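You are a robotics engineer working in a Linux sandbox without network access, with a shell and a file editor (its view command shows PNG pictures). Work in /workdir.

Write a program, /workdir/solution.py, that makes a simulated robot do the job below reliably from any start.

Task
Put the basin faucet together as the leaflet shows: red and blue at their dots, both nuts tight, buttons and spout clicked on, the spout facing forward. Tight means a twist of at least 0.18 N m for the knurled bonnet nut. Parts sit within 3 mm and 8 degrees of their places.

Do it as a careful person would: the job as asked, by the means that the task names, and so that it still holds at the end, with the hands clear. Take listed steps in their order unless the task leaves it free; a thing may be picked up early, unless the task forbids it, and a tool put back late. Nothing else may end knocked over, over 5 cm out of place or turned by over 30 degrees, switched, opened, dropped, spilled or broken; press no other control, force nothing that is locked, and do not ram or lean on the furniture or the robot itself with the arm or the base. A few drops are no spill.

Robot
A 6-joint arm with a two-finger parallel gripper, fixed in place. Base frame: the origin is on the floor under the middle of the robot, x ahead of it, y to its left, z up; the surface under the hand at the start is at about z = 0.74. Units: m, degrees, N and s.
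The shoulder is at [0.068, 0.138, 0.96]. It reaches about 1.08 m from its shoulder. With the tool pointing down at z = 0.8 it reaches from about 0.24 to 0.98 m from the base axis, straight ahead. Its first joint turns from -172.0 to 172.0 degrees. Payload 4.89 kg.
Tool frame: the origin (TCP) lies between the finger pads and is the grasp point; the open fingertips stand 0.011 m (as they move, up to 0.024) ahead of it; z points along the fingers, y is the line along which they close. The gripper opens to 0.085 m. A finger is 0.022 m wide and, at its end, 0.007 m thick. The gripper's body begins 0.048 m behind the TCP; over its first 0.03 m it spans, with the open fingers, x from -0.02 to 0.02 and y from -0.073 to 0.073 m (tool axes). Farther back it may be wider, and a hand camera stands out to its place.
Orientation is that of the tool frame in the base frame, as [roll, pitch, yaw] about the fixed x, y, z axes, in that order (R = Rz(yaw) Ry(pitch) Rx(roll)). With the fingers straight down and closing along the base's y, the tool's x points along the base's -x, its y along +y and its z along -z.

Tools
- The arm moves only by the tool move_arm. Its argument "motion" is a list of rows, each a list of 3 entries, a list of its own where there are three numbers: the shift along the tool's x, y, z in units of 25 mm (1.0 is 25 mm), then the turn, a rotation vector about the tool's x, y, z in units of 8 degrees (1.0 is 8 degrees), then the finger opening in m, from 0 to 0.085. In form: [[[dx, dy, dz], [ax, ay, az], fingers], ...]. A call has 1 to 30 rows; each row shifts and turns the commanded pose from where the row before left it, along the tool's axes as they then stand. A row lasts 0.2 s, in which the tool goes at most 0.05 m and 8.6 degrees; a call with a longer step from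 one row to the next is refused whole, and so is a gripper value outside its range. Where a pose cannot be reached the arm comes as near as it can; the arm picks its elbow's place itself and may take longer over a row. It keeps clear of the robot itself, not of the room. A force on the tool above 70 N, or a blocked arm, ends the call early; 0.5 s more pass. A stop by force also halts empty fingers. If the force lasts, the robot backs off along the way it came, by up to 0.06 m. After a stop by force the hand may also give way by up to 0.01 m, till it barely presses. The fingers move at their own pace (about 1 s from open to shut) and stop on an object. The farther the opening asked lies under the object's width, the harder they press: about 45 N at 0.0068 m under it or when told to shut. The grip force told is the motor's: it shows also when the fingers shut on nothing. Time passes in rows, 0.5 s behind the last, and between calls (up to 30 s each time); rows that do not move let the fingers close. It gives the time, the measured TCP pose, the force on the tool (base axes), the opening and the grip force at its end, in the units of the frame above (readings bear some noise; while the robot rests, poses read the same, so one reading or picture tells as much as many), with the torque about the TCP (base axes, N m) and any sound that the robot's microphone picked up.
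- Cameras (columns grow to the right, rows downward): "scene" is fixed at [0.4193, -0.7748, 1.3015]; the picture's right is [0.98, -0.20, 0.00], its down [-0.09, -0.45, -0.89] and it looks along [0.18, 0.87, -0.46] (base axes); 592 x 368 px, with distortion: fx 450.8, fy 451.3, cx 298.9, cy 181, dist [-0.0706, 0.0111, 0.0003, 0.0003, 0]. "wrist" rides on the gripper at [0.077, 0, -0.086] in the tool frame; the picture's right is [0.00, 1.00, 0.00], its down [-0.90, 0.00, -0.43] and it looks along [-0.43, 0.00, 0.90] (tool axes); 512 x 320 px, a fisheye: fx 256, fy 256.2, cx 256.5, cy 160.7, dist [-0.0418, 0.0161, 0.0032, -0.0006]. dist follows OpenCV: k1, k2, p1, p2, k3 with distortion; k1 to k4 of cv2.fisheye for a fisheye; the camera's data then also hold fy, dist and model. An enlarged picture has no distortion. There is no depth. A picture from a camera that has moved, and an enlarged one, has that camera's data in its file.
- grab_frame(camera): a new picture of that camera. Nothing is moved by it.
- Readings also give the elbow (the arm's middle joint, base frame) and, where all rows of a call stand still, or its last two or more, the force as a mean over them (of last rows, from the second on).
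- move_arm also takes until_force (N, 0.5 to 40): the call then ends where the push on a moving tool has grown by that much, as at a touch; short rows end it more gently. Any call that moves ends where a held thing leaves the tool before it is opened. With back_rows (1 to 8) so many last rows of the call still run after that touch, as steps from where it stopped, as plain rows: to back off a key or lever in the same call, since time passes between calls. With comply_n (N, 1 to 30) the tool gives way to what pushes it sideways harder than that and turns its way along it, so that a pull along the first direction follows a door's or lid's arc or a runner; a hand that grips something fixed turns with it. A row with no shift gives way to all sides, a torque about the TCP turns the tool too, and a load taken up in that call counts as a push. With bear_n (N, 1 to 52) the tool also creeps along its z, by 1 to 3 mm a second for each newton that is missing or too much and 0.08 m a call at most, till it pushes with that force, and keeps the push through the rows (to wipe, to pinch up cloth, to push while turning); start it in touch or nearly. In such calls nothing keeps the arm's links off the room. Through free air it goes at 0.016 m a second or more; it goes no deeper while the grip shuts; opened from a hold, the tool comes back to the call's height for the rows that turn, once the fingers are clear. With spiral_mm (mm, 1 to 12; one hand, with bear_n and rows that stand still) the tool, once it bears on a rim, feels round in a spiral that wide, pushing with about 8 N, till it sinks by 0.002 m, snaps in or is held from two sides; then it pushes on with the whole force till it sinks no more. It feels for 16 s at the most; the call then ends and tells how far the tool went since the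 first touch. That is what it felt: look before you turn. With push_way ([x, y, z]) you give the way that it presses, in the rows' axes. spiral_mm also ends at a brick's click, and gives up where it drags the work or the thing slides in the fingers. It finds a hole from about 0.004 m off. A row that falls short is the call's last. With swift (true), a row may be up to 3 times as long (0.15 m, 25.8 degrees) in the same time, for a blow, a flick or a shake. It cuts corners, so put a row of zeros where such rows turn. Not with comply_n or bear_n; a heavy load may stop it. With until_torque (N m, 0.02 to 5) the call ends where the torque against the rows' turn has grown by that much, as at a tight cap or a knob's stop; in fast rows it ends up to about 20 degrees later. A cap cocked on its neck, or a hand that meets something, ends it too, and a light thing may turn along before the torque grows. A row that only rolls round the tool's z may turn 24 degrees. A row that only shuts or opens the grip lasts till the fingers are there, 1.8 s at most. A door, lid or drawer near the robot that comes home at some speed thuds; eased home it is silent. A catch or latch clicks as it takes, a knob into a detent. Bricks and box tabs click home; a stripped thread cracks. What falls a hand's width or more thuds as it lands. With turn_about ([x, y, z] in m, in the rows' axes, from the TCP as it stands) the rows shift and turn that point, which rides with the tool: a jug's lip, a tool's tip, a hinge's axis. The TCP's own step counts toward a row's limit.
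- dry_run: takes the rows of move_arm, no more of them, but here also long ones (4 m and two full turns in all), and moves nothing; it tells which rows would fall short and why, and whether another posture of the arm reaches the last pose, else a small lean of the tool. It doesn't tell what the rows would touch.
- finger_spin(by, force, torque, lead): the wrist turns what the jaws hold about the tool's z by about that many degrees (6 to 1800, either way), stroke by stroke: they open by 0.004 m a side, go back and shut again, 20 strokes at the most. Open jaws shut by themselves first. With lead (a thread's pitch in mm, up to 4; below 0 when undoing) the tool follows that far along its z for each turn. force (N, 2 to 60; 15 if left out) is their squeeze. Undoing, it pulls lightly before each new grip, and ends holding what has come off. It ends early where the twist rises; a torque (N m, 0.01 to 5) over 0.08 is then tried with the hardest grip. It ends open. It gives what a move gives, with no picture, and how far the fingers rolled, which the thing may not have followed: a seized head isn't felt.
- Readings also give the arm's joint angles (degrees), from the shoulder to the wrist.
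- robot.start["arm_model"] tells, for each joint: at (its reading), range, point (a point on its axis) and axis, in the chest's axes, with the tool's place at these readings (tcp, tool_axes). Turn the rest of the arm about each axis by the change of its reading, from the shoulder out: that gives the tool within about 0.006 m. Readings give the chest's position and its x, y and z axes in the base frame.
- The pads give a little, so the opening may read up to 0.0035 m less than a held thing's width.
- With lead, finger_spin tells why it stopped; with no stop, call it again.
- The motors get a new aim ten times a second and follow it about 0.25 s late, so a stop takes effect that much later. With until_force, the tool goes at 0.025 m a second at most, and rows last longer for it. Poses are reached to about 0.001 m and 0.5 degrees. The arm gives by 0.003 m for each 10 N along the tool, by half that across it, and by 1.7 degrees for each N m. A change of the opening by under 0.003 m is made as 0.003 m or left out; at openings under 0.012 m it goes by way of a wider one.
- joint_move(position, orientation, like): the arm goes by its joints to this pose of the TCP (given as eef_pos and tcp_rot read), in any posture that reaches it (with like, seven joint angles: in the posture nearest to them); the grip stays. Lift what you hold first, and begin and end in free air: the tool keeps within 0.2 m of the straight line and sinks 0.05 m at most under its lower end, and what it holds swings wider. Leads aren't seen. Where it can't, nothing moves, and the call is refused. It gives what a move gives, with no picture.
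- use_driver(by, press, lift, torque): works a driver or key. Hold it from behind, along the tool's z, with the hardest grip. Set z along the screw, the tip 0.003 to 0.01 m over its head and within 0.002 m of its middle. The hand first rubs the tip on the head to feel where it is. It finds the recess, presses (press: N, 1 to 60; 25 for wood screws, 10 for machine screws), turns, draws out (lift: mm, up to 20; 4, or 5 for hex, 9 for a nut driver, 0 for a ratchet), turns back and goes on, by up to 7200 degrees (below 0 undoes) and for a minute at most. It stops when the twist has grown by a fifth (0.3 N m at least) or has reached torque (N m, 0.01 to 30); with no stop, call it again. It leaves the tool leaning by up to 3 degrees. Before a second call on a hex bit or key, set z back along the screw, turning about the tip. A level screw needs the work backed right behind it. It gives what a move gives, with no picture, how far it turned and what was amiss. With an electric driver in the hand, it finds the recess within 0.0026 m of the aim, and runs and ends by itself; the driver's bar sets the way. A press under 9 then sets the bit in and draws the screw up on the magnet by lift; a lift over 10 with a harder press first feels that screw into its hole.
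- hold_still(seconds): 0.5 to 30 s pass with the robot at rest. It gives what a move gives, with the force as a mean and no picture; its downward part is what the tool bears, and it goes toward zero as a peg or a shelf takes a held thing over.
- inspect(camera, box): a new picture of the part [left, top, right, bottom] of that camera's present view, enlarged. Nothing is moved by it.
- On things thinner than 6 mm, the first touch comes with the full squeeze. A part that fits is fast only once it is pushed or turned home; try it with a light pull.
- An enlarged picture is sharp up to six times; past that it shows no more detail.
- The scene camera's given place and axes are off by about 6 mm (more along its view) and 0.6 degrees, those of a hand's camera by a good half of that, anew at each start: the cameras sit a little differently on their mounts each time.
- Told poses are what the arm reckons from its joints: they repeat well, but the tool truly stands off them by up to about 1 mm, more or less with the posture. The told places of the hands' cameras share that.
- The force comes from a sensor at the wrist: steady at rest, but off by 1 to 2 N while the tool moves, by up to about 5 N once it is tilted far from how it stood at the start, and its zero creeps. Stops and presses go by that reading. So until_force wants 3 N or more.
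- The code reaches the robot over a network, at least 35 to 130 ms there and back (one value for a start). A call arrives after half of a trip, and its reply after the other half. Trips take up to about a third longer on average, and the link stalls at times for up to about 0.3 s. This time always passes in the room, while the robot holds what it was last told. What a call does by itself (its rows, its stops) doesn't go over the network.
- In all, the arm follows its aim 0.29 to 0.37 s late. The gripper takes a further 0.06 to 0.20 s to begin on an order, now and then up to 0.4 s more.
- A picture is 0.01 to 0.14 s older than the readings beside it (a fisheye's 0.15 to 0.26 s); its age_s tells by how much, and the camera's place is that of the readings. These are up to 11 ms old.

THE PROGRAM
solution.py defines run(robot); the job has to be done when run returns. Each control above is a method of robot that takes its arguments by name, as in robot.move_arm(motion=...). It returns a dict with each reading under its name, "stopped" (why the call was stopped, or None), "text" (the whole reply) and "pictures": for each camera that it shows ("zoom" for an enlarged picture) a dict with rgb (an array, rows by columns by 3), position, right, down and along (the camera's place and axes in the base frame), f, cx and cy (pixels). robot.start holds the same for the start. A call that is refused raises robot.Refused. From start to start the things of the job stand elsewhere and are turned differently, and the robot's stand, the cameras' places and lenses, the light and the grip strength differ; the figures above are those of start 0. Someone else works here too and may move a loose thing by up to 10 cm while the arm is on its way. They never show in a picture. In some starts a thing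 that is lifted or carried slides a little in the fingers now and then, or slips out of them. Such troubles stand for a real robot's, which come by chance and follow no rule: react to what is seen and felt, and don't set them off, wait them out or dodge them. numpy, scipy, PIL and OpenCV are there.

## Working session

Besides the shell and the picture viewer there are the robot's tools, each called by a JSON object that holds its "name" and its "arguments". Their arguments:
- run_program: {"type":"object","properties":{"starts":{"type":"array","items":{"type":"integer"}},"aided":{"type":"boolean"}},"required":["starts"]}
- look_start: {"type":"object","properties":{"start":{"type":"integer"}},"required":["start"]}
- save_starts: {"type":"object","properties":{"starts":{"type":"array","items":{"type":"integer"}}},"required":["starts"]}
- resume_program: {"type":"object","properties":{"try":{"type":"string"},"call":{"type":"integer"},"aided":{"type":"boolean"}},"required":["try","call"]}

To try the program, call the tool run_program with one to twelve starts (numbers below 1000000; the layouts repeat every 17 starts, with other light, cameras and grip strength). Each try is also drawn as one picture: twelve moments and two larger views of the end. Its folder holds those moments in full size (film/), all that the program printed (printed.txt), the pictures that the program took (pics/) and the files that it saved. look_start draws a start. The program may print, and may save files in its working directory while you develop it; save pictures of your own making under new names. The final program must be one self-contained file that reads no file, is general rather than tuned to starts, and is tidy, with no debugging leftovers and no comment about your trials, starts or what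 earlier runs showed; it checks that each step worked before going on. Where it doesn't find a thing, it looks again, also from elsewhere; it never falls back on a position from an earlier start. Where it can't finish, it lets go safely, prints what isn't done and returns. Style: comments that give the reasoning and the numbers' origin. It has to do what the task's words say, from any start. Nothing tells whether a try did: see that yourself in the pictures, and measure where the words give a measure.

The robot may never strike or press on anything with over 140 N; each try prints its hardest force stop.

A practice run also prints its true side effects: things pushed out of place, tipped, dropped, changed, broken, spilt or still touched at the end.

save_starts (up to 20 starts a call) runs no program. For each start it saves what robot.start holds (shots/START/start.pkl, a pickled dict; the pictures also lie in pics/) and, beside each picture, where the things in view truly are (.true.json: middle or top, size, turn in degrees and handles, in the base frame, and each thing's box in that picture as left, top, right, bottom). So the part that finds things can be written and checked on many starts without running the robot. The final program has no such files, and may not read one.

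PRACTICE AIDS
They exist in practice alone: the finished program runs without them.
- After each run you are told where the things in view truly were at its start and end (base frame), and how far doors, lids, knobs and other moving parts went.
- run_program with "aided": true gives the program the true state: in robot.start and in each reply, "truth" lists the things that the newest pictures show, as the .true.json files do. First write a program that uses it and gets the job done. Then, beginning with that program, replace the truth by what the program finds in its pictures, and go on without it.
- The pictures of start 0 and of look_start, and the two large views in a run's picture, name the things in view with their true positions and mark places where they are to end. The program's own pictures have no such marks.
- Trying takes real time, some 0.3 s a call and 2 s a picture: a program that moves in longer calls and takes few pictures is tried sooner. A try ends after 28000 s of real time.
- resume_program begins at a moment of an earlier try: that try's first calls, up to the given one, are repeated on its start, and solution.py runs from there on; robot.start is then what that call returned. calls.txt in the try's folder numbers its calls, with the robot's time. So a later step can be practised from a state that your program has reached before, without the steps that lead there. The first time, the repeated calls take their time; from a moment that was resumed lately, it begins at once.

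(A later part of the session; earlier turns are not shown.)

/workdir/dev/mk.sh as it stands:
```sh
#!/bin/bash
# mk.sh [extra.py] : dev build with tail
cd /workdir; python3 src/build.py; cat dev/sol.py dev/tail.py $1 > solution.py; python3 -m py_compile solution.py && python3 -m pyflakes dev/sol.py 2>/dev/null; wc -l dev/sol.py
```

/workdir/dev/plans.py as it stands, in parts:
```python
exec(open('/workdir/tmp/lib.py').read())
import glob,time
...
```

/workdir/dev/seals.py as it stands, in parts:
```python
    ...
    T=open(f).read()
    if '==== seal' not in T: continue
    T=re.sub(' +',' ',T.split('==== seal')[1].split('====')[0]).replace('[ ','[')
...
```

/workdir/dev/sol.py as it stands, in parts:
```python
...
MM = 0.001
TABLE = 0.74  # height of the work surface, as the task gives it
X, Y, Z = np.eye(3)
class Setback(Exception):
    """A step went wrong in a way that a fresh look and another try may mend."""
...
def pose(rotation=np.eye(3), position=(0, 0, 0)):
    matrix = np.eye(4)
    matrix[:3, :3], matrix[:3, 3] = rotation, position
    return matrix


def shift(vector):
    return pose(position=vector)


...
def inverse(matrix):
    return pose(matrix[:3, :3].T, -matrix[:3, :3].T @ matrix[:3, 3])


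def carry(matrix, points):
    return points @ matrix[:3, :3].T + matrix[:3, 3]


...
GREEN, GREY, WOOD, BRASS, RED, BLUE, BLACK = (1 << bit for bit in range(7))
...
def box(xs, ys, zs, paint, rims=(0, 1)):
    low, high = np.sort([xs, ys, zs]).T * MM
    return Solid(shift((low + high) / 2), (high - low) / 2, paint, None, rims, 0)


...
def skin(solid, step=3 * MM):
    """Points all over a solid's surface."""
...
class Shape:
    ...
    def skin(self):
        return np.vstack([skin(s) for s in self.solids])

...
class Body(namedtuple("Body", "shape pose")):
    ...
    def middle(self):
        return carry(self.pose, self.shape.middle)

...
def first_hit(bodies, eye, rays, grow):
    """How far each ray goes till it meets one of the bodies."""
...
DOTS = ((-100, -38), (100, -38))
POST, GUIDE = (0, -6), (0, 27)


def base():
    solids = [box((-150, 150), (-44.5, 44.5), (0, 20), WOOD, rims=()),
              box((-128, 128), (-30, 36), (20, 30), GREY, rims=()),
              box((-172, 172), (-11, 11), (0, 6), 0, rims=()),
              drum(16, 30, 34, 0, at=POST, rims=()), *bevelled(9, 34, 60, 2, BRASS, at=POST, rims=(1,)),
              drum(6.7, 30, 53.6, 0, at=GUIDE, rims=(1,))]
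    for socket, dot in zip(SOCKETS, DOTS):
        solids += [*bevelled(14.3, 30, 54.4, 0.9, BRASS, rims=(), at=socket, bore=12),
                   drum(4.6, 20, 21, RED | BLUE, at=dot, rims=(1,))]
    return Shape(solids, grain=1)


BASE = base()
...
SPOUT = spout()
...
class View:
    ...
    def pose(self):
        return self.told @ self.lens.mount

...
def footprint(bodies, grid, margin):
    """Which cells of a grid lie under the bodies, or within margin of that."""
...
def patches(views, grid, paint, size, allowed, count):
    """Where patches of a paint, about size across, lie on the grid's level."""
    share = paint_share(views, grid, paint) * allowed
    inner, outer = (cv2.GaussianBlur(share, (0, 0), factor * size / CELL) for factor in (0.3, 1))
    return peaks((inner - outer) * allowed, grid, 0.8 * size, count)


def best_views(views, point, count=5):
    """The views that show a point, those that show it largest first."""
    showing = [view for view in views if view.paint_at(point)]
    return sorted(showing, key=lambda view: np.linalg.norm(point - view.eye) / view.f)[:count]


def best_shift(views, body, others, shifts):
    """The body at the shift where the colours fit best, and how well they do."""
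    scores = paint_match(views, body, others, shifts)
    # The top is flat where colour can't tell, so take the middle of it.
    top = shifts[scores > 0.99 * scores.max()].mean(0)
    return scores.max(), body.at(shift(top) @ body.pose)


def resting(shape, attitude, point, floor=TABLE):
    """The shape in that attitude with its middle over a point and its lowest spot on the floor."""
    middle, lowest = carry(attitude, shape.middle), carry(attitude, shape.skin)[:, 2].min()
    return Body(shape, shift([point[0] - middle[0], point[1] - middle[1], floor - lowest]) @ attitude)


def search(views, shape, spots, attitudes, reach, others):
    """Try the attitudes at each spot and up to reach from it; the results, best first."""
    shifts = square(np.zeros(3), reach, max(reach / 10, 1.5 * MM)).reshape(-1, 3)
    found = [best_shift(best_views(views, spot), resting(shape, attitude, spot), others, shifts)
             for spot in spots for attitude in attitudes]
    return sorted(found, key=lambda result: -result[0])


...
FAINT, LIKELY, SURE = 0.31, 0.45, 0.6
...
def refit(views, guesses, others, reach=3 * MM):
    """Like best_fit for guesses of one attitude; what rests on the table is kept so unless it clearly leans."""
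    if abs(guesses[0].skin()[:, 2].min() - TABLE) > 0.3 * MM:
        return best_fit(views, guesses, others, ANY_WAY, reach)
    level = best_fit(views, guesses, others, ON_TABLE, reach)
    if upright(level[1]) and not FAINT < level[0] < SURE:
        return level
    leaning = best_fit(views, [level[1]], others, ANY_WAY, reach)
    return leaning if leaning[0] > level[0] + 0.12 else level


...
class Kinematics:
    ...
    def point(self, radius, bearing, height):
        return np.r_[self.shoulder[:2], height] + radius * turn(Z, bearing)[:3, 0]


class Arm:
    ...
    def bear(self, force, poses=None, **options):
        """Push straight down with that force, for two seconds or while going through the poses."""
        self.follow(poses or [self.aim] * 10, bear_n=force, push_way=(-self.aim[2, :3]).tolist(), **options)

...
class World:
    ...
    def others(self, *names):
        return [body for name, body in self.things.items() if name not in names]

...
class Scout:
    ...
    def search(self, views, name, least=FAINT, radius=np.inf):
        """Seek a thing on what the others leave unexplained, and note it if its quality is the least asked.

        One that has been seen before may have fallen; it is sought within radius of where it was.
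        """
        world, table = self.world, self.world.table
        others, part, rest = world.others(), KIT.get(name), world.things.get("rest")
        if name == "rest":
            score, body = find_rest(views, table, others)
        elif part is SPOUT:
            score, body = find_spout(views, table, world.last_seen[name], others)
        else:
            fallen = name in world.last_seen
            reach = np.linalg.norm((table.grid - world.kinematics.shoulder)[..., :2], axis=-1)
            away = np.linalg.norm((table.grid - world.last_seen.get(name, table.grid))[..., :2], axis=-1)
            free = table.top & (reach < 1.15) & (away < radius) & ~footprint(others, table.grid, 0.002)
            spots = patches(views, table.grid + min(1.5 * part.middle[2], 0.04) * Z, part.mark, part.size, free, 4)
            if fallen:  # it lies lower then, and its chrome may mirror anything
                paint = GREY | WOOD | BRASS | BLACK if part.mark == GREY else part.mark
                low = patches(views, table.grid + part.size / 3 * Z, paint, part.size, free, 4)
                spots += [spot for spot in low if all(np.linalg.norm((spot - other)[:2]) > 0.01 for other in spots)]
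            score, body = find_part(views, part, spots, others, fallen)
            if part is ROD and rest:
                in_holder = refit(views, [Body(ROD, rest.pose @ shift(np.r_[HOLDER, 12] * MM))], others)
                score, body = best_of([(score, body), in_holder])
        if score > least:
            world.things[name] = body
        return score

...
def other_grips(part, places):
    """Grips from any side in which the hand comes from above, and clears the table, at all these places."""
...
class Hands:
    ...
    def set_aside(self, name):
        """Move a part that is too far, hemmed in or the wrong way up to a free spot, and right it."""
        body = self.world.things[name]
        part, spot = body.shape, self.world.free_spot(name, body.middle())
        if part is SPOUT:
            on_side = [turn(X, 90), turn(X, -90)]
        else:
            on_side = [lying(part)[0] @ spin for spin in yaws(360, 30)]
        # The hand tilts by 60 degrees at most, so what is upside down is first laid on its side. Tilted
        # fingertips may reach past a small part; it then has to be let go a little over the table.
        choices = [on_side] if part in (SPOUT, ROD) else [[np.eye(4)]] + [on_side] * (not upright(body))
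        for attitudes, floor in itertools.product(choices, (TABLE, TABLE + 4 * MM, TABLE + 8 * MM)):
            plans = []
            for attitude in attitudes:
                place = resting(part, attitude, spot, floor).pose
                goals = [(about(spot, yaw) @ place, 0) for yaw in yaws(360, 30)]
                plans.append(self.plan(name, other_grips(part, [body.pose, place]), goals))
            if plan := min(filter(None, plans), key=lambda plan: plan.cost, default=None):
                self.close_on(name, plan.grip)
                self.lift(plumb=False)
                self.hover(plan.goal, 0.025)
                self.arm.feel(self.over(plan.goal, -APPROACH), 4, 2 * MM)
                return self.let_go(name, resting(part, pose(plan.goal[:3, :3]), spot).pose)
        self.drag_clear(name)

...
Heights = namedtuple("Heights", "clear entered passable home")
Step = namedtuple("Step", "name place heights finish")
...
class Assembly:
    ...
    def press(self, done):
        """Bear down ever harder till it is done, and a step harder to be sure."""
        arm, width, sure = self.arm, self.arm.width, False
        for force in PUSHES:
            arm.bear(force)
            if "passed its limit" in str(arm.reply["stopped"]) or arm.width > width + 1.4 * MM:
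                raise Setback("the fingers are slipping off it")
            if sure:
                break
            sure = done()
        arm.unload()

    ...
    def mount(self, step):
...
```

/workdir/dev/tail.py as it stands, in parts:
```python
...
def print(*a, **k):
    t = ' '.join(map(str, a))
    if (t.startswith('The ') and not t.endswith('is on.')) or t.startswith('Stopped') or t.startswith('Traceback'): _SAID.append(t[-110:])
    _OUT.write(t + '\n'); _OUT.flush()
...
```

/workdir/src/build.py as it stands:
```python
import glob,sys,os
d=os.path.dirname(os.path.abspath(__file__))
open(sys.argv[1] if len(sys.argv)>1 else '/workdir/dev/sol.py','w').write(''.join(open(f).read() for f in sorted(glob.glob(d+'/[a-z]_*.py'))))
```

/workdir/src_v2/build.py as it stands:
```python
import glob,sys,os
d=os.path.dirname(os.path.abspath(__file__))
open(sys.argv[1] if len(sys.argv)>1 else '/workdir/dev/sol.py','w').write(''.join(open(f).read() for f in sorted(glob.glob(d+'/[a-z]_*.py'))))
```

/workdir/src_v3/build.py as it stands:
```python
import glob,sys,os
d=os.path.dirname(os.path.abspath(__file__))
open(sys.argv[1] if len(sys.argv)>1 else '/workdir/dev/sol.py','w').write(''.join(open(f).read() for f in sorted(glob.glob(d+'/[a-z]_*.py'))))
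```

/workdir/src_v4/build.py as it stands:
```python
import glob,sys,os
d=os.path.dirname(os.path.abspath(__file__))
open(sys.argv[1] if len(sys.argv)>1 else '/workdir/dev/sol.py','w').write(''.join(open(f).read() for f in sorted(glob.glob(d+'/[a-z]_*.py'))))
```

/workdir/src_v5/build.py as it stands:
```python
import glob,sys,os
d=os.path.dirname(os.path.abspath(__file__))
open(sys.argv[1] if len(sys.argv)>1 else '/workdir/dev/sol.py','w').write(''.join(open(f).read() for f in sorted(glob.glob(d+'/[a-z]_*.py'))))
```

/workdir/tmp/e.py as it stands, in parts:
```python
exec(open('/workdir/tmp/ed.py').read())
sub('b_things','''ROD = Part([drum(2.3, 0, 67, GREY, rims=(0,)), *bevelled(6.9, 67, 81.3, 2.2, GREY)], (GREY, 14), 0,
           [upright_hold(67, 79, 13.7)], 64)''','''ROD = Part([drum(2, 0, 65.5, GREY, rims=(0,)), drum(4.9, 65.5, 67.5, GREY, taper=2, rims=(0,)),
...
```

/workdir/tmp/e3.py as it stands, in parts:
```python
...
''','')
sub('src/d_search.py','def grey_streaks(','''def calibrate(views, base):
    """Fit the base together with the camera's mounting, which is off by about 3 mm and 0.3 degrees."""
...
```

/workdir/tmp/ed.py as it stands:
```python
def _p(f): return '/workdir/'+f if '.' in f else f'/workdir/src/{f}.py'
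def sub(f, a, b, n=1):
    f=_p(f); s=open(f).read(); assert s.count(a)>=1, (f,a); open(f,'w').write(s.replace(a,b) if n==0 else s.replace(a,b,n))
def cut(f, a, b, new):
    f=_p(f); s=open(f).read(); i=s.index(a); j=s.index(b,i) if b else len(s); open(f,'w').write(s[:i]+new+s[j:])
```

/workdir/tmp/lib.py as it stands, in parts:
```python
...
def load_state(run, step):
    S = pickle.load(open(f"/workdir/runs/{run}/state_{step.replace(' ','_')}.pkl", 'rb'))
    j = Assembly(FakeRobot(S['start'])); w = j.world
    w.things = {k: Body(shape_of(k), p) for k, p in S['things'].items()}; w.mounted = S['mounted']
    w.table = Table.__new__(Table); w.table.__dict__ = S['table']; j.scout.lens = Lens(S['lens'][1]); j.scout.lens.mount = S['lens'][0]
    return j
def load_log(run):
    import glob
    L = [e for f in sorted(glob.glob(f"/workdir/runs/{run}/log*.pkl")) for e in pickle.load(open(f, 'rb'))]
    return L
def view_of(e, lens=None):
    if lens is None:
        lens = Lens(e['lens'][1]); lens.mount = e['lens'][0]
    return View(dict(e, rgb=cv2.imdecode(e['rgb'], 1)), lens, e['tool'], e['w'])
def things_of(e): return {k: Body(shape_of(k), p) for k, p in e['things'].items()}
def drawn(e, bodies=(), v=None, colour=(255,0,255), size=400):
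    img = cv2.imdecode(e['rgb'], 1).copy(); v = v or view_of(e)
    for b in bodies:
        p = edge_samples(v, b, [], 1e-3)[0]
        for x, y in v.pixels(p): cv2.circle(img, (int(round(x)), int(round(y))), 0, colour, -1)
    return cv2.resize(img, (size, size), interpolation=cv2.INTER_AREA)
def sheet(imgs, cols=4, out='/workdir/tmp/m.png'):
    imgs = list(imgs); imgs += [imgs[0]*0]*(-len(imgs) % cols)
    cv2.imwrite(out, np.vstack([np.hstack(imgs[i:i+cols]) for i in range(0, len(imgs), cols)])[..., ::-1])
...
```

```bash
cd /workdir; cat src/c_vision.py src/e_arm.py
```

```text
# ------------------------------------------------------------------ vision

# Where each paint lies in the plane of log(red / green) and log(blue / green),
# counted from the table's own colour so that the light's cast drops out. Light
# and shade stretch each paint from a point to a line.
PAINT_LINES = {GREEN: ((-0.15, 0.02), (0.02, 0)), GREY: ((0.02, 0.21), (0.25, 0.02)),
               WOOD: ((0.38, -0.1), (0.56, -0.4)), BRASS: ((0.22, -0.45), (0.5, -1.4)),
               RED: ((0.95, 0), (1.5, 0)), BLUE: ((-0.2, 0.45), (-0.6, 0.66))}


def tones(rgb, blur):
    """Log brightness and the two log colour ratios of each pixel."""
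    logs = np.log(cv2.GaussianBlur(rgb.astype(np.float32), (0, 0), blur) + 4)
    return np.dstack([logs.mean(2), logs[..., 0] - logs[..., 1], logs[..., 2] - logs[..., 1]])


def table_colour(pictures):
    """The colour ratios of the table: the most common among the greenish pixels."""
    ratios = np.vstack([tones(p["rgb"], 1)[::4, ::4, 1:].reshape(-1, 2) for p in pictures])
    ratios = ratios[(ratios < -0.04).all(1)]
    colour = np.median(ratios, 0)
    for _ in range(4):
        colour = ratios[np.linalg.norm(ratios - colour, axis=1) < 0.06].mean(0)
    return colour


def camera_pose(picture):
    axes = np.column_stack([picture[key] for key in ("right", "down", "along")])
    return pose(Rotation.from_matrix(axes).as_matrix(), picture["position"])


class Lens:
    """What the pictures of the hand camera share: its error of mounting and its colour cast."""

    def __init__(self, green):
        self.mount, self.green = np.eye(4), green


class View:
    """An enlarged picture, which is a plain pinhole picture, with the hand that shows in it."""

    def __init__(self, picture, lens, tool, width):
        self.told, self.lens = camera_pose(picture), lens
        self.f, self.centre = picture["f"], np.array([picture["cx"], picture["cy"]])
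        self.size = np.array(picture["rgb"].shape[1::-1])
        self.hand = Body(Shape(gripper(round(width + 0.002, 3)).solids[:-2]), tool)
        # Chrome often differs from the table in colour alone, so colour counts double.
        self.tones = tones(picture["rgb"], 0.8) * np.float32([1, 2, 2])
        smooth = tones(picture["rgb"], 1.1)
        ratios, gaps = smooth[..., 1:] - np.float32(lens.green), []
        for a, b in np.float32(list(PAINT_LINES.values())):
            share = np.clip((ratios - a) @ (b - a) / ((b - a) @ (b - a)), 0, 1)
            gaps.append(np.linalg.norm(ratios - a - share[..., None] * (b - a), axis=2))
        self.paint = np.uint8(list(PAINT_LINES))[np.argmin(gaps, 0)]
        # Black rubber is about a third as bright as the table; what is tinged green may be mere shadow.
        green = self.paint == GREEN
        level = np.median(smooth[green, 0] if green.any() else smooth[..., 0])
        self.paint[(self.paint & (GREEN | GREY) > 0) & (smooth[..., 0] < level - 0.55 - 0.15 * green)] |= BLACK
        coarse = np.stack(np.meshgrid(*(spaced(0, size, 6) for size in self.size)), -1)
        depth = self.hand.cast(self.eye, self.rays(coarse.reshape(-1, 2)), 1.5 * MM)[0]
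        hidden = np.uint8(np.isfinite(depth)).reshape(coarse.shape[:2])
        self.paint[cv2.resize(hidden, self.size, interpolation=cv2.INTER_NEAREST) > 0] = 0

    @property
    def pose(self):
        return self.told @ self.lens.mount

    @property
    def eye(self):
        return self.pose[:3, 3]

    def pixels(self, points):
        local = carry(inverse(self.pose), points)
        return self.centre + self.f * local[..., :2] / np.maximum(local[..., 2:], 1e-3)

    def rays(self, pixels):
        return unit(np.c_[(pixels - self.centre) / self.f, np.ones(len(pixels))]) @ self.pose[:3, :3].T

    def within(self, pixels):
        return ((pixels >= 1) & (pixels <= self.size - 2)).all(-1)

    def shows(self, points, others):
        """Which points lie in the picture, clear of the hand and of the other bodies."""
        rays = points - self.eye
        depth = first_hit([self.hand, *others], self.eye, unit(rays), 1 * MM)
        return self.within(self.pixels(points)) & (depth > np.linalg.norm(rays, axis=1) - 2 * MM)

    def paint_at(self, points):
        """The paint bits that the picture shows at these points; 0 outside it or behind the hand."""
        pixels = self.pixels(points)
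        column, row = np.moveaxis(np.clip(pixels + 0.5, 0, self.size - 1).astype(int), -1, 0)
        return self.paint[row, column] * self.within(pixels)


def paint_template(view, body, others):
    """Points on a body and on the table round it, with the paints that they should show."""
    eye, middle, shape = view.eye, body.middle(), body.shape
    step = max(shape.grain, shape.radius / 40)
    ticks = spaced(-shape.radius - 4 * step, shape.radius + 4 * step, step)
    grid = np.stack(np.meshgrid(ticks, ticks, [0]), -1).reshape(-1, 3)
    rays = unit(middle + grid @ axes_along(unit(middle - eye)).T - eye)
    depth, solid = body.cast(eye, rays)
    hit = np.isfinite(depth)
    points = eye + rays[hit] * depth[hit, None]
    normals, hollow = shape.surface(carry(inverse(body.pose), points), solid[hit])
    normals = normals @ body.pose[:3, :3].T
    mirrored = rays[hit, 2] - 2 * (rays[hit] * normals).sum(1) * normals[:, 2]
    paints = shape.paint[solid[hit]]
    telling = (paints > 0) & ~hollow & ((paints != GREY) | (mirrored > 0.2)) & view.shows(points, others)
    gap = cv2.distanceTransform(np.uint8(~hit).reshape(len(ticks), -1), cv2.DIST_L2, 3).ravel()
    rim = rays[(gap > 1.5) & (gap < 3.5)]
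    rim = eye + rim[np.isinf(first_hit(others, eye, rim, 2 * MM))] * np.linalg.norm(middle - eye)
    return np.vstack([points[telling], rim]), np.r_[paints[telling], np.full(len(rim), GREEN)]


def paint_match(views, body, others, shifts=np.zeros((1, 3))):
    """How well the colours fit the body, from 0 to 1, for each of these shifts of it.

    Every paint of the body has to fit, however little there is of it, and so has
    the table round it: the result is the geometric mean over them. A paint that
    can't be seen at all counts against the body, unseen table doesn't.
    """
    groups = [GREEN, *sorted(set(body.shape.paint) - {0})]
    good, count = np.ones((len(groups), len(shifts))), np.full((len(groups), len(shifts)), 4.0)
    good[0] = 4
    for view in views:
        points, paints = paint_template(view, body, others)
        for index, paint in enumerate(groups):
            some = points[paints == paint]
            seen = view.paint_at(some[::len(some) // 80 + 1, None] + shifts)
            weight = len(some) / max(1, len(seen))
            count[index] += weight * (seen > 0).sum(0)
            good[index] += weight * (seen & paint > 0).sum(0)
    return np.exp(np.log(good / count).mean(0))


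def edge_samples(view, body, others, reach):
    """The body's visible edges and the steps of tone that the picture shows across them.

    Returns the points, the direction across each, and for each a row of offsets
    up to reach with the strength (0 to 1) of a step at that offset.
    """
    eye = view.eye
    found = body.shape.edges(carry(inverse(body.pose), eye))
    points = carry(body.pose, np.vstack([points for points, _ in found]))
    ways = np.vstack([ways for _, ways in found]) @ body.pose[:3, :3].T
    rays, depth = unit(points - eye), np.linalg.norm(points - eye, axis=1)
    across = np.cross(ways, rays)
    keep = ((np.linalg.norm(across, axis=1) > 0.3) & view.shows(points, others)
            & (body.cast(eye, rays, -0.4 * MM)[0] > depth - 1 * MM))
    points, ways, across = points[keep], ways[keep], unit(across[keep])
    if not keep.any():
        return points, across, np.zeros((0, 1)), np.zeros((0, 1))
    step = max(depth.mean() / view.f, reach / 14)
    offsets = np.arange(-round(reach / step) - 2, round(reach / step) + 3) * step
    # Three rows side by side along the edge: steps that run another way wash out.
    profile = 0
    for along in (-0.7 * MM, 0, 0.7 * MM):
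        row = (points + along * ways)[:, None] + offsets[:, None] * across[:, None]
        profile += cv2.remap(view.tones, np.float32(view.pixels(row)), None, cv2.INTER_LINEAR,
                             borderMode=cv2.BORDER_REPLICATE) / 3
    rise = np.linalg.norm(profile[:, 2:] - profile[:, :-2], axis=2)
    left, peak, right = rise[:, :-2], rise[:, 1:-1], rise[:, 2:]
    summit = (peak > left) & (peak >= right)
    between = summit * (left - right) / np.minimum(2 * (left - 2 * peak + right), -1e-6)
    # A step of 0.08, some four times the grain of a poor picture, counts half.
    return points, across, offsets[2:-2] + between * step, summit * peak ** 2 / (peak ** 2 + 0.08 ** 2)


def edge_match(views, body, others):
    """The share of the body's visible edges that the pictures bear out."""
    support = [[]]
    for view in views:
        _, _, offsets, strength = edge_samples(view, body, others, 1.5 * MM)
        spread = np.hypot(0.3 * MM, 0.7 * np.linalg.norm(body.middle() - view.eye) / view.f)
        support.append((strength * np.exp(-0.5 * (offsets / spread) ** 2)).max(1))
    return np.concatenate(support).sum() / (sum(map(len, support)) + 10)


def freedom(shifts, turns, axes=np.eye(3)):
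    """The ways in which a fit may move a body: how far (mm, degrees) along and about these axes."""
    scales = np.r_[np.multiply(shifts, MM), np.radians(turns)]
    return (np.kron(np.eye(2), axes) * scales)[:, scales > 0]


ON_TABLE = freedom((5, 5, 0), (0, 0, 10))
ANY_WAY = freedom((5, 5, 5), (10, 10, 10))


def fit(views, body, others, free, reach, mount_free=np.zeros((6, 0))):
    """Move the body, by about reach at most, till its edges lie on those of the pictures.

    Chrome and threads show many false edges. So each point is drawn to all steps
    near it, the less the farther they are, and that nearness narrows round by round.
    With mount_free the camera's mounting is fitted too, on the body and on the
    open pads: only things at two distances tell a tilt of it from a shift.
    """
    if not views:
        return body
    lens = views[0].lens
    last = np.hypot(0.15 * MM, 0.6 * np.mean([np.linalg.norm(body.middle() - v.eye) / v.f for v in views]))
    total = np.zeros(free.shape[1] + mount_free.shape[1])
    for spreads in np.geomspace(max(reach / 2, last), last, 16).reshape(4, 4):
        middle, rows = body.middle(), []
        pads = [(view, Body(PADS, view.hand.pose)) for view in views[:3] if mount_free.size]
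        for view, subject in [(view, body) for view in views] + pads:
            points, across, offsets, strength = edge_samples(view, subject, others, 2.5 * spreads[0])
            moved = np.c_[across, np.cross(points - middle, across)] @ free * (subject is body)
            local, normal = carry(inverse(view.pose), points), across @ view.pose[:3, :3]
            slopes = np.c_[moved, -np.c_[normal, np.cross(local, normal)] @ mount_free]
            rows.append((slopes, offsets, strength))
        change = 0 * total
        for spread in spreads:
            # The points' errors are far from independent, so each counts a tenth
            # against the wish to move no farther than free suggests.
            matrix, vector = np.eye(len(total)), -total
            for slopes, offsets, strength in rows:
                pull = strength * np.exp(-0.5 * ((offsets - (slopes @ change)[:, None]) / spread) ** 2)
                pull *= 0.1 / spread ** 2 / (pull.sum(1, keepdims=True) + 0.2)
                matrix += slopes.T * pull.sum(1) @ slopes
                vector = vector + slopes.T @ (pull * offsets).sum(1)
            change = np.linalg.solve(matrix, vector)
        total += change
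        own, mount = np.split(change, [free.shape[1]])
        body = body.at(about(middle, twist(free @ own)) @ body.pose)
        lens.mount = lens.mount @ twist(mount_free @ mount)
    return body


# ----------------------------------------------------------------- the arm

DOWN = pose(np.diag([-1.0, 1, -1]))  # the tool's attitude with the fingers straight down
WIDE_OPEN = 0.085
MID_REACH = 0.62  # half way between the nearest and the farthest that the arm reaches on the table


def tool_attitude(yaw, lean=0):
    """With yaw along the arm the camera is on the robot's side; lean tips the fingers toward it."""
    return turn(Z, yaw) @ DOWN @ turn(Y, lean)


def blend(start, end, share):
    """The pose that lies so far along the straight way between two."""
    swivel = untwist(inverse(start) @ end) * [0, 0, 0, share, share, share]
    return shift(share * (end - start)[:3, 3]) @ start @ twist(swivel)


def paced(way, step):
    """Poses along way(0..1), so close that each is one row of move_arm."""
    count = 1
    while True:
        poses = [way(share) for share in np.linspace(0, 1, count + 1)]
        moves = np.array([untwist(inverse(a) @ b) for a, b in zip(poses, poses[1:])])
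        excess = (np.linalg.norm(moves.reshape(-1, 2, 3), axis=2) / [step, np.radians(8)]).max()
        if excess <= 1:
            return poses[1:]
        count = int(count * excess) + 1


def straight(start, end, step):
    return paced(functools.partial(blend, start, end), step)


class Kinematics:
    """The arm's postures with the elbow up, from the lengths in the robot's own model."""

    def __init__(self, start):
        model = start["arm_model"]
        points, axes, tcp = (np.array(model[key]) for key in ("point", "axis", "tcp"))
        across, ahead = unit(axes[1]), np.array(model["tool_axes"][2])
        self.shoulder = start["chest position"] + points[0]
        self.upper, self.fore = np.linalg.norm(np.cross(np.diff(points[2:5], axis=0), across), axis=1)
        self.hand = (tcp - points[5]) @ ahead
        wrist = tcp - self.hand * ahead
        self.offset, self.neck = (wrist - points[0]) @ across, (points[4] - wrist) @ unit(axes[5])
        # Swung far left or folded tight, the arm would meet the robot's body; stretched, it is singular.
        self.ranges = np.delete(model["range"], 2, axis=0)
        self.ranges[0, 1], self.ranges[2], self.ranges[4] = 124, (8, 152), (20, 160)

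    def solve(self, tool, spare=4):
        """The joint angles, with spare degrees to their stops, and points along forearm and wrist; or None."""
        x, ahead = tool[:3, 0], tool[:3, 2]
        wrist = tool[:3, 3] - self.hand * ahead - self.shoulder
        if np.hypot(*wrist[:2]) < 2 * self.offset:
            return None
        pan = np.arctan2(wrist[1], wrist[0]) - np.arcsin(self.offset / np.hypot(*wrist[:2]))
        out, across = np.array([[np.cos(pan), np.sin(pan), 0], [-np.sin(pan), np.cos(pan), 0]])
        neck = unit(np.cross(across, ahead))
        knuckle = wrist + self.neck * neck
        reach, height = knuckle @ out, knuckle[2]
        cosine = (reach ** 2 + height ** 2 - self.upper ** 2 - self.fore ** 2) / (2 * self.upper * self.fore)
        if abs(cosine) > 1:
            return None
        bend = np.arccos(cosine)
        lift = np.arctan2(reach, height) - np.arctan2(self.fore * np.sin(bend), self.upper + self.fore * cosine)
        angles = np.degrees([pan, lift, bend, lift + bend - np.arctan2(neck[2], -neck @ out),
                             np.arccos(ahead @ across), np.arctan2(np.cross(neck, x) @ ahead, neck @ x)])
        # The farther left the arm swings, the less it may lean back toward the body, as dry_run tells.
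        if ((angles - spare < self.ranges[:, 0]).any() or (angles + spare > self.ranges[:, 1]).any()
                or angles[1] - spare < np.interp(angles[0], (70, 124), (-14, 8))):
            return None
        elbow = self.upper * (np.sin(lift) * out + np.cos(lift) * Z)
        chain = [elbow, knuckle - self.offset * across, knuckle, wrist]
        return angles, self.shoulder + np.vstack([np.linspace(a, b, 6) for a, b in zip(chain, chain[1:])])

    @staticmethod
    def attitude(angles):
        pan, lift, bend, pitch, swivel, roll = angles
        return turn(Z, pan) @ turn(Y, lift + bend - pitch) @ turn(X, 90 - swivel) @ DOWN @ turn(Z, roll)

    def polar(self, point):
        """A point's distance from the first joint's axis, its bearing from there and its height."""
        return np.array([np.hypot(*(point - self.shoulder)[:2]), heading(point - self.shoulder), point[2]])

    def point(self, radius, bearing, height):
        return np.r_[self.shoulder[:2], height] + radius * turn(Z, bearing)[:3, 0]


class Arm:
    """The robot's controls in terms of poses.

    The rows of move_arm add up on a commanded pose that is never told, and the
    tool sticks up to 0.6 mm and 0.3 degrees off it. So that pose, the aim, is
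    tracked here and corrected by the readings with a Kalman filter.
    """

    def __init__(self, robot):
        self.robot, self.kinematics = robot, Kinematics(robot.start)
        self.opening = WIDE_OPEN
        self.held = None  # the part in the fingers, as a body in the tool frame
        self.clicked = False  # whether a click has been heard since this was last cleared
        self.note(robot.start, resync=True)
        self.fisheye = robot.start["pictures"]["wrist"]
        self.camera = inverse(self.tool) @ camera_pose(self.fisheye)

    def note(self, reply, resync=False):
        self.reply, self.width = reply, reply["grip_width"]
        self.force = np.array(reply["ft_force"])
        self.clicked |= any(word in str(reply.get("heard")) for word in ("snap", "click"))
        self.tool = pose(Rotation.from_euler("xyz", reply["tcp_rot"], degrees=True).as_matrix(), reply["eef_pos"])
        if resync:
            self.aim, self.doubt = self.tool, np.diag(np.repeat([1 * MM, 0.006], 3) ** 2)

    def angles(self):
        return np.delete(self.reply["joint angles"], 2)

    def correct_aim(self, travelled):
        # An error in the aim's turn becomes one of position as the tool travels.
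        growth = np.eye(6)
        growth[:3, 3:] = np.cross(travelled, np.eye(3))
        self.doubt = growth @ self.doubt @ growth.T + np.diag(np.repeat([0.1 * MM, 0.0003], 3) ** 2)
        surprise = np.r_[(self.tool - self.aim)[:3, 3], untwist(self.tool @ inverse(self.aim))[3:]]
        # Over 2 mm or 1 degree is more than sticking explains: the aim has been lost.
        self.doubt += np.diag(surprise ** 2 * (abs(surprise) > np.repeat([2 * MM, 0.017], 3)))
        gain = self.doubt @ np.linalg.inv(self.doubt + np.diag(np.repeat([0.5 * MM, 0.004], 3) ** 2))
        change = gain @ surprise
        self.aim = pose((twist(change) @ self.aim)[:3, :3], self.aim[:3, 3] + change[:3])
        self.doubt -= gain @ self.doubt

    def follow(self, poses, steer=True, **options):
        """Go through the poses, one a row. Returns why the robot stopped early, or None."""
        while poses:
            # A correction of the aim may have made the first step too long for one row.
            poses = straight(self.aim, poses[0], 0.045) + poses[1:]
            stretch = [self.aim, *poses[:30]]
            moves = [untwist(inverse(a) @ b) for a, b in zip(stretch, stretch[1:])]
            rows = [[(move[:3] / 0.025).tolist(), (np.degrees(move[3:]) / 8).tolist(), float(self.opening)]
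                    for move in moves]
            reply = self.robot.move_arm(motion=rows, **options)
            self.aim, bearing = stretch[-1], "bear_n" in options
            stopped = reply["stopped"] or "out of reach" in reply["text"] and "a place is out of reach"
            self.note(reply, resync=bool(stopped) or bearing)
            if not stopped:
                poses = poses[30:]
                if steer and not bearing:
                    self.correct_aim((stretch[-1] - stretch[0])[:3, 3])
            elif "left the tool" in stopped and self.held:
                self.held = None
                raise Setback("it slipped out of the fingers")
            elif "left the tool" in stopped and not bearing:
                # Fingers that have only pushed a part are told of its leaving too; they go on.
                poses = poses[np.argmin([abs(place - self.aim).sum() for place in poses[:30]]):]
            elif "out of reach" in stopped:
                raise Setback(stopped)
            else:
                return stopped
        return None

    def move(self, poses):
        """Go through free air; a stop there is a setback."""
        if stopped := self.follow(poses):
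            raise Setback(stopped)

    def feel(self, target, force, step=4 * MM):
        """Go straight toward the target till something pushes back so hard. Tells whether it did.

        The stop comes a row and a half late, which adds 5 N for each mm of step.
        """
        return bool(self.follow(straight(self.aim, target, step), steer=False, until_force=force))

    def bear(self, force, poses=None, **options):
        """Push straight down with that force, for two seconds or while going through the poses."""
        self.follow(poses or [self.aim] * 10, bear_n=force, push_way=(-self.aim[2, :3]).tolist(), **options)

    def unload(self):
        """Back the aim out of what is pressed; the arm gives 3 mm for each 10 N, half that sideways."""
        self.follow([shift(self.force * [0.15, 0.15, 0.3] * MM) @ self.aim], steer=False)
        self.note(self.reply, resync=True)

    def fingertips(self):
        return carry(self.tool, fingertip(self.width) * Z)

    def grip(self, opening):
        self.opening = opening
        self.follow([self.aim], steer=False)

    def picture(self, point=None, size=None):
        """An enlarged picture, size wide at that point; without a point, the widest square one."""
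        box = [96, 0, 416, 320]
        if point is not None:
            local = carry(inverse(self.tool @ self.camera), point)
            tilt = np.radians(angle(local, Z))
            bent = tilt * np.polyval([*self.fisheye["dist"][::-1], 1], tilt ** 2)
            middle = [self.fisheye["cx"], self.fisheye["cy"]] + self.fisheye["f"] * bent * unit(local[:2])
            # A box of 64 pixels is enlarged a little past the six times at which it stays sharp.
            half = np.clip(self.fisheye["f"] * size / 2 / np.linalg.norm(local), 32, 160)
            middle = np.clip(middle, half, [512 - half, 320 - half])
            box = np.r_[middle - half, middle + half].astype(int).tolist()
        # Pictures are up to 0.26 s older than the readings, so the arm has to be at rest.
        self.note(self.robot.hold_still(seconds=0.5))
        return self.robot.inspect(camera="wrist", box=box)["pictures"]["zoom"]
```

```bash
cd /workdir; cp -r src src_v6; cat > tmp/e1.py <<'EOF'
exec(open('/workdir/tmp/ed.py').read())
sub('i_job', '''            arm.bear(force)
            if "passed its limit" in str(arm.reply["stopped"]) or arm.width > width + 1.4 * MM:
                raise Setback("the fingers are slipping off it")
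            if sure:
                break
''', '''            arm.bear(force)
            if sure:
                break
            if "passed its limit" in str(arm.reply["stopped"]) or arm.width > width + 1.4 * MM:
                raise Setback("the fingers are slipping off it")
''')
sub('b_things', '''POST, GUIDE = (0, -6), (0, 27)
''', '''POST, GUIDE = (0, -6), (0, 27)
PLATE = 30  # the top of its chrome plate
''')
sub('b_things', "box((-128, 128), (-30, 36), (20, 30), GREY", "box((-128, 128), (-30, 36), (20, PLATE), GREY")
sub('d_search', '''def search(views, shape, spots''', '''def floor_under(point, others):
    """The height on which a loose thing lies at this point: the table's, or the base's if it fell on that."""
    above = np.r_[point[:2], TABLE + 0.1]
    drop = first_hit([body for body in others if body.shape is BASE], above, -Z[None], 0)[0]
    return np.clip(above[2] - drop, TABLE, TABLE + PLATE * MM)


def search(views, shape, spots''')
sub('d_search', '''    found = [best_shift(best_views(views, spot), resting(shape, attitude, spot), others, shifts)
             for spot in spots for attitude in attitudes]
''', '''    bodies = [resting(shape, attitude, spot, floor_under(spot, others)) for spot in spots for attitude in attitudes]
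    found = [best_shift(best_views(views, body.middle()), body, others, shifts) for body in bodies]
''')
sub('d_search', '''what rests on the table is kept so unless it clearly leans."""
    if abs(guesses[0].skin()[:, 2].min() - TABLE) > 0.3 * MM:''', '''what rests on a floor is kept so unless it clearly leans."""
    if abs(guesses[0].skin()[:, 2].min() - floor_under(guesses[0].middle(), others)) > 0.3 * MM:''')
sub('g_scout', '''                spots += [spot for spot in low if all(np.linalg.norm((spot - other)[:2]) > 0.01 for other in spots)]
''', '''                spots += [spot for spot in low if all(np.linalg.norm((spot - other)[:2]) > 0.01 for other in spots)]
            if fallen and part.mark != GREY:  # on the chrome plate only a colour stands out
                plate = footprint([world.things["base"]], table.grid, 0) & ~footprint(world.others("base"), table.grid, 0)
                spots += patches(views, table.grid + (PLATE * MM + part.size / 4) * Z, part.mark, part.size,
                                 plate & (away < radius), 4)
''')
EOF
python3 tmp/e1.py; dev/tr 048_start276 seal | tail -40 | cut -c1-220
```

```text
 fit refit (0.335,<seal [518.35 645.49 15.56] up0.01 yaw146 err[-50.7 50.5 -18.4]>)
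2271.6 #1035 p294 confirm:seal -> False <seal [506.2 651.07 15.5 ] up0.00 yaw180 err[-62.8 56.1 -18.5]>
The seal: it is nowhere to be seen.
2299.3 #1050 p299 search:seal,0.6,0.2 -> 0.452 
2299.3 #1050 p299 search:seal,0.31,0.2 -> 0.452 <seal [495.57 653.76 15.5 ] up0.00 yaw-173 err[-73.4 58.8 -18.5]>
 fit refit (0.305,<seal [495.52 653.52 15.5 ] up0.00 yaw-171 err[-73.5 58.5 -18.5]>)
 fit refit (0.31,<seal [495.43 653.45 15.07] up-0.01 yaw-170 err[-73.6 58.4 -18.9]>)
 fit refit (0.317,<seal [495.56 653.22 15.5 ] up0.00 yaw-169 err[-73.4 58.2 -18.5]>)
 fit refit (0.325,<seal [495.33 652.95 14.68] up-0.00 yaw-167 err[-73.7 58. -19.3]>)
 fit refit (0.319,<seal [501.92 649.94 4. ] up1.00 yaw0 err[-67.1 54.9 -30. ]>)
 fit refit (0.318,<seal [501.93 649.38 3.99] up1.00 yaw-0 err[-67.1 54.4 -30. ]>)
 fit refit (0.364,<seal [510.16 647.89 15.5 ] up0.00 yaw149 err[-58.8 52.9 -18.5]>)
 fit refit (0.362,<seal [510.15 647.8 15.93] up0.00 yaw149 err[-58.9 52.8 -18.1]>)
 fit refit (0.35,<seal [510.33 647.65 15.5 ] up0.00 yaw149 err[-58.7 52.7 -18.5]>)
 fit refit (0.349,<seal [510.57 647.31 15.79] up0.00 yaw148 err[-58.4 52.3 -18.2]>)
2339.9 #1068 p305 confirm:seal -> False <seal [495.57 653.76 15.5 ] up0.00 yaw-173 err[-73.4 58.8 -18.5]>
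2391.4 #1104 p317 search:seal,0.6,inf -> 0.579 
2391.4 #1104 p317 search:seal,0.31,inf -> 0.579 <seal [609.14 712.05 4. ] up1.00 yaw0 err[ 40.1 117. -30. ]>
 fit refit (0.187,<seal [608.4 712.33 4. ] up1.00 yaw0 err[ 39.4 117.3 -30. ]>)
 fit refit (0.259,<seal [608.39 712.24 4. ] up1.00 yaw0 err[ 39.4 117.2 -30. ]>)
 fit refit (0.297,<seal [627.06 719.64 4. ] up1.00 yaw-0 err[ 58.1 124.6 -30. ]>)
 fit refit (0.343,<seal [604.05 711.72 15.5 ] up0.00 yaw52 err[ 35. 116.7 -18.5]>)
 fit refit (0.353,<seal [604.19 711.46 15.56] up-0.00 yaw55 err[ 35.2 116.5 -18.4]>)
 fit refit (0.336,<seal [604.21 711.49 15.5 ] up0.00 yaw54 err[ 35.2 116.5 -18.5]>)
 fit refit (0.338,<seal [604.3 711.44 15.63] up-0.02 yaw57 err[ 35.3 116.4 -18.4]>)
2430.9 #1122 p323 confirm:seal -> False <seal [609.14 712.05 4. ] up1.00 yaw0 err[ 40.1 117. -30. ]>
2458.5 #1137 p328 search:seal,0.6,0.2 -> 0.467 
2458.5 #1137 p328 search:seal,0.31,0.2 -> 0.467 <seal [500.3 651.37 15.5 ] up0.00 yaw149 err[-68.7 56.4 -18.5]>
 fit refit (0.249,<seal [499.51 651.31 15.5 ] up0.00 yaw151 err[-69.5 56.3 -18.5]>)
 fit refit (0.227,<seal [498. 652.02 13.9 ] up0.04 yaw152 err[-71. 57. -20.1]>)
 fit refit (0.27,<seal [499.04 651.41 15.5 ] up0.00 yaw153 err[-70. 56.4 -18.5]>)
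 fit refit (0.277,<seal [498.67 651.61 15.02] up0.02 yaw153 err[-70.3 56.6 -19. ]>)
 fit refit (0.296,<seal [505.04 647.01 4. ] up1.00 yaw0 err[-64. 52. -30.]>)
 fit refit (0.331,<seal [508.37 648.01 15.5 ] up0.00 yaw-171 err[-60.6 53. -18.5]>)
 fit refit (0.336,<seal [508.42 648.17 15.49] up0.00 yaw-172 err[-60.6 53.2 -18.5]>)
 fit refit (0.356,<seal [508.37 648.07 15.5 ] up0.00 yaw-171 err[-60.6 53.1 -18.5]>)
 fit refit (0.359,<seal [508.37 648.11 15.5 ] up0.00 yaw-172 err[-60.6 53.1 -18.5]>)
2503.1 #1155 p334 confirm:seal -> False <seal [500.3 651.37 15.5 ] up0.00 yaw149 err[-68.7 56.4 -18.5]>
The seal: it is nowhere to be seen.
Stopped: the seal could not be put on. Not done: spout, lift rod, seal
```

```bash
cd /workdir; for r in 276 275 273; do echo == $r; dev/tr 048_start$r seal | grep -E "search:seal,0.31|confirm:seal" | cut -c1-150 | head -12; done; cat > tmp/t1.py <<'EOF'
exec(open('/workdir/tmp/lib.py').read())
import re, time
for run in sys.argv[1:]:
    L = load_log(run); j = load_state(run, 'seal')
    T = open(f'/workdir/runs/{run}/trace.txt').read(); T = T[T.index('==== seal'):]
    ends = [(int(m.group(1)), m.group(2)) for m in re.finditer(r' p(\d+) +search:seal,0.31,(\S+)', T)][:4]
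    for p, rad in ends:
        n = 5 if rad == '0.2' else 11
        views = [view_of(e, j.scout.lens) for e in L[p-n:p]]
        j.world.things = things_of(L[p-1]); j.world.things.pop('seal', None)
        j.world.last_seen['seal'] = carry(j.world.things['base'].pose, np.r_[POST, 40]*MM)
        t0 = time.time(); s = j.scout.search(views, 'seal', FAINT, float(rad)); b = j.world.things.get('seal')
        tr = [t for k, v in L[p-1]['truth'].items() if 'seal' in k for t in v][0]
        print(run, p, rad, round(s, 2), b and (b.middle() - tr['centre'])*1e3, b and b.pose[2,2].round(2), carry(inverse(j.world.things['base'].pose), np.array(tr['centre']))*1e3, round(time.time()-t0))
EOF
python3 tmp/t1.py 048_start276 048_start275 048_start273
```

```text
== 276
1139.0 #468 p112 confirm:seal -> True <seal [642.66 460.3 4. ] up1.00 yaw-0 err[-0.3 -0.7 -0. ]>
1328.2 #555 p134 confirm:seal -> False <seal [589.7 566.57 61.53] up0.97 yaw-105 err[-0.3 -0.4 -0.5]>
1352.9 #570 p139 search:seal,0.31,0.2 -> 0.478 <seal [616.05 716.86 4. ] up1.00 yaw0 err[ 47.1 121.9 -30. ]>
1398.8 #588 p145 confirm:seal -> False <seal [616.05 716.86 4. ] up1.00 yaw0 err[ 47.1 121.9 -30. ]>
1450.9 #624 p157 search:seal,0.31,inf -> 0.552 <seal [609.92 712.59 4. ] up1.00 yaw0 err[ 40.9 117.6 -30. ]>
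1495.7 #642 p163 confirm:seal -> False <seal [609.92 712.59 4. ] up1.00 yaw0 err[ 40.9 117.6 -30. ]>
1523.1 #657 p168 search:seal,0.31,0.2 -> 0.491 <seal [548.88 638.28 15.5 ] up0.00 yaw-31 err[-20.1 43.3 -18.5]>
1572.9 #675 p174 confirm:seal -> False <seal [548.88 638.28 15.5 ] up0.00 yaw-31 err[-20.1 43.3 -18.5]>
1598.2 #690 p179 search:seal,0.31,0.2 -> 0.506 <seal [613.38 717.17 4. ] up1.00 yaw0 err[ 44.4 122.2 -30. ]>
1650.3 #708 p185 confirm:seal -> False <seal [613.38 717.17 4. ] up1.00 yaw0 err[ 44.4 122.2 -30. ]>
1701.7 #744 p197 search:seal,0.31,inf -> 0.513 <seal [612.09 715.48 4. ] up1.00 yaw0 err[ 43.1 120.5 -30. ]>
1746.0 #762 p203 confirm:seal -> False <seal [612.09 715.48 4. ] up1.00 yaw0 err[ 43.1 120.5 -30. ]>
== 275
1285.3 #520 p126 confirm:seal -> True <seal [300.47 545.94 4. ] up1.00 yaw0 err[-0.5 -0.1 -0. ]>
1643.9 #650 p160 confirm:seal -> False <seal [448.34 667.55 38.5 ] up1.00 yaw-95 err[ -2.7 -9.5 -14.5]>
1668.2 #665 p165 search:seal,0.31,0.2 -> 0.464 <seal [431.02 726.51 15.5 ] up0.00 yaw-13 err[ 1. 16.5 -18.5]>
1712.5 #683 p171 confirm:seal -> False <seal [431.02 726.51 15.5 ] up0.00 yaw-13 err[ 1. 16.5 -18.5]>
1764.7 #719 p183 search:seal,0.31,inf -> 0.559 <seal [435.12 722.98 15.5 ] up0.00 yaw-6 err[ 5.1 13. -18.5]>
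1810.7 #737 p189 confirm:seal -> False <seal [435.12 722.98 15.5 ] up0.00 yaw-6 err[ 5.1 13. -18.5]>
1836.2 #752 p194 search:seal,0.31,0.2 -> 0.463 <seal [430.42 725.13 15.5 ] up0.00 yaw169 err[ 0.4 15.1 -18.5]>
1886.1 #770 p200 confirm:seal -> False <seal [430.42 725.13 15.5 ] up0.00 yaw169 err[ 0.4 15.1 -18.5]>
== 273
1373.7 #581 p142 confirm:seal -> True <seal [666.84 484.45 4. ] up1.00 yaw-0 err[-0.2 0.5 -0. ]>
048_start276 139 0.2 0.49 [-5.07 14.39 11.5 ] 0.0 [-27.51  16.96  34.  ] 19
048_start276 157 inf 0.63 [-3.82 -9.13 11.5 ] 0.0 [-27.51  16.96  34.  ] 15
048_start276 168 0.2 0.51 [16.05 -2.32 11.5 ] 0.0 [-27.51  16.96  34.  ] 17
048_start276 179 0.2 0.68 [ 66.54 -48.05  11.5 ] 0.0 [-27.51  16.96  34.  ] 15
048_start275 165 0.2 0.54 [ 0.43 -0.2  -0.  ] 1.0 [-21.89  34.73  34.  ] 12
048_start275 183 inf 0.65 [ 3.66  0.88 -0.81] 0.94 [-21.89  34.73  34.  ] 12
048_start275 194 0.2 0.54 [ 1.63 -0.85 -0.  ] 1.0 [-21.89  34.73  34.  ] 17
```

```bash
cd /workdir; cat > tmp/t2.py <<'EOF'
exec(open('/workdir/tmp/lib.py').read())
ims=[]
for run,ps in (('048_start276',(128,130,132,135)),('048_start275',(155,157,159,161))):
    L = load_log(run); j = load_state(run, 'seal')
    for p in ps:
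        ims.append(drawn(L[p], size=300))
    for p in ps:
        v=view_of(L[p]); im=np.zeros((*v.paint.shape,3),np.uint8)
        for b,c in ((GREEN,(0,150,0)),(GREY,(150,150,150)),(WOOD,(180,120,60)),(BRASS,(230,200,0)),(RED,(255,0,0)),(BLUE,(0,0,255)),(BLACK,(0,0,0))): im[v.paint&b>0]=c
        ims.append(cv2.resize(im,(300,300),interpolation=cv2.INTER_AREA))
sheet(ims)
EOF
python3 tmp/t2.py
```

```text
(no output)
```

View /workdir/tmp/m.png

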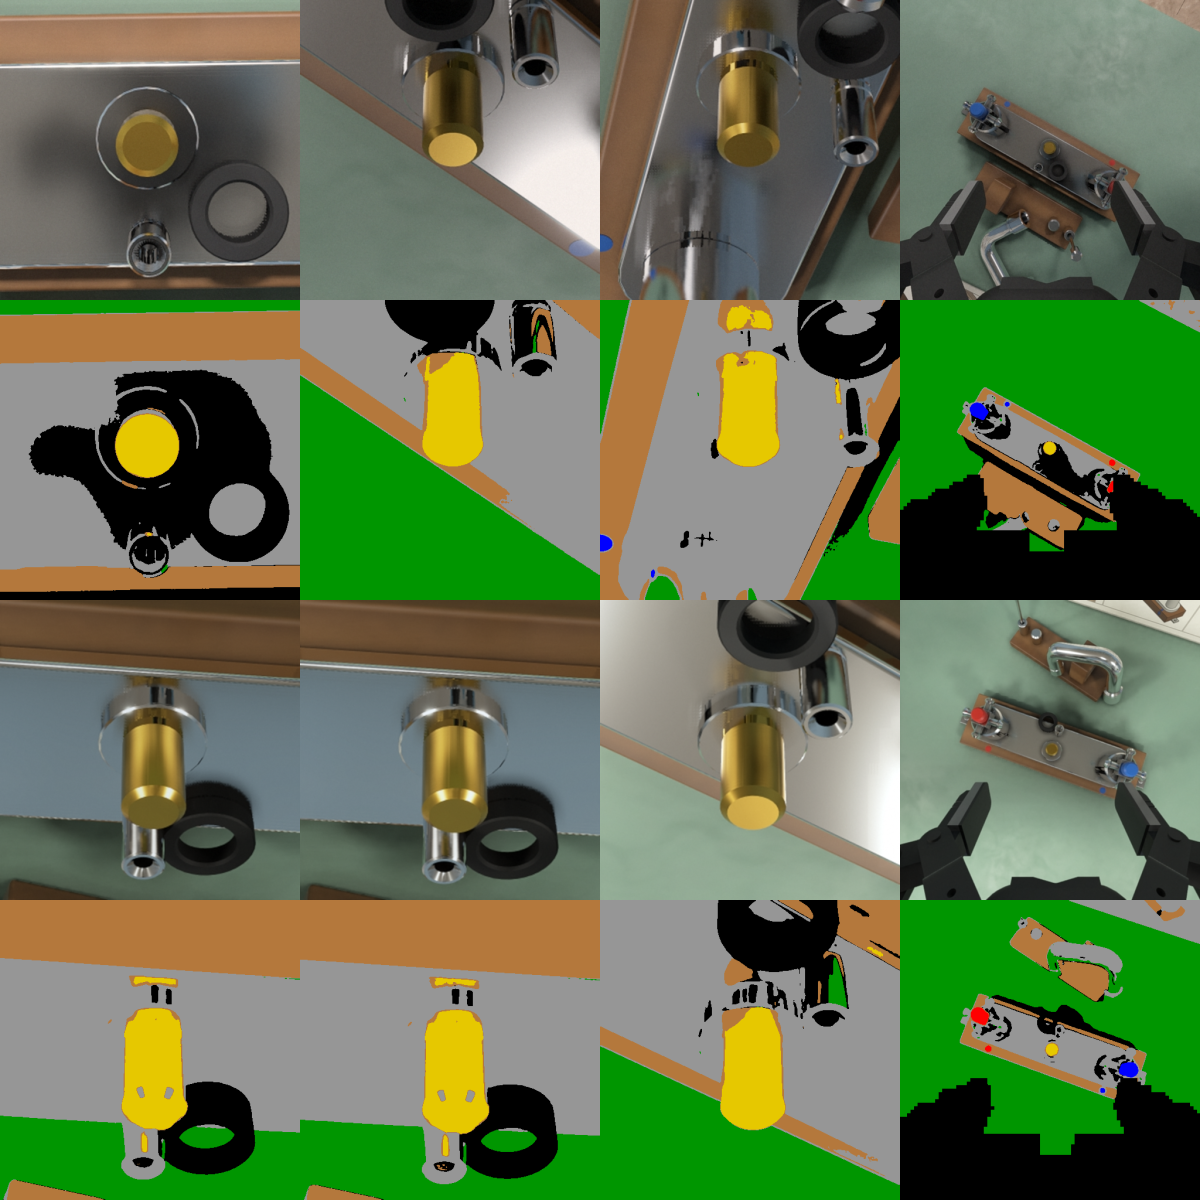

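```bash
cd /workdir; cat > tmp/e1.py <<'EOF'
exec(open('/workdir/tmp/ed.py').read())
sub('h_hands', '''        # The hand tilts by 60 degrees at most''', '''        # What fell on the base is gripped as if it lay on the table, with 1 mm more room under the fingers.
        raised = floor_under(body.middle(), self.world.others(name)) - TABLE
        lowered = shift(-(raised + MM) * Z) @ body.pose if raised and part is not SPOUT else body.pose
        # The hand tilts by 60 degrees at most''')
sub('h_hands', "other_grips(part, [body.pose, place]), goals))", "other_grips(part, [lowered, place]), goals))")
EOF
python3 tmp/e1.py
cat > tmp/x.py <<'EOF'
def _HOOK(j):
    rng = np.random.default_rng(int(abs(j.arm.robot.start['pictures']['scene']['position'][0])*1e6))
    step = Step("seal", POST, Heights(72, 62, 36.5, 34.5), j.push_over)
    a = rng.uniform(0, 6.28); off = rng.uniform(0.5, 1.5) * MM * np.array([np.cos(a), np.sin(a), 0])
    print('offset', off*1e3)
    hov = j.hands.hover; n = [0]
    def hover(goal, height):
        n[0] += 1
        hov(shift(off * (height > 0.03)) @ goal, height)
    j.hands.hover = hover
    j.mount(step)
EOF
dev/mk.sh tmp/x.py
```

```text
2066 dev/sol.py
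```

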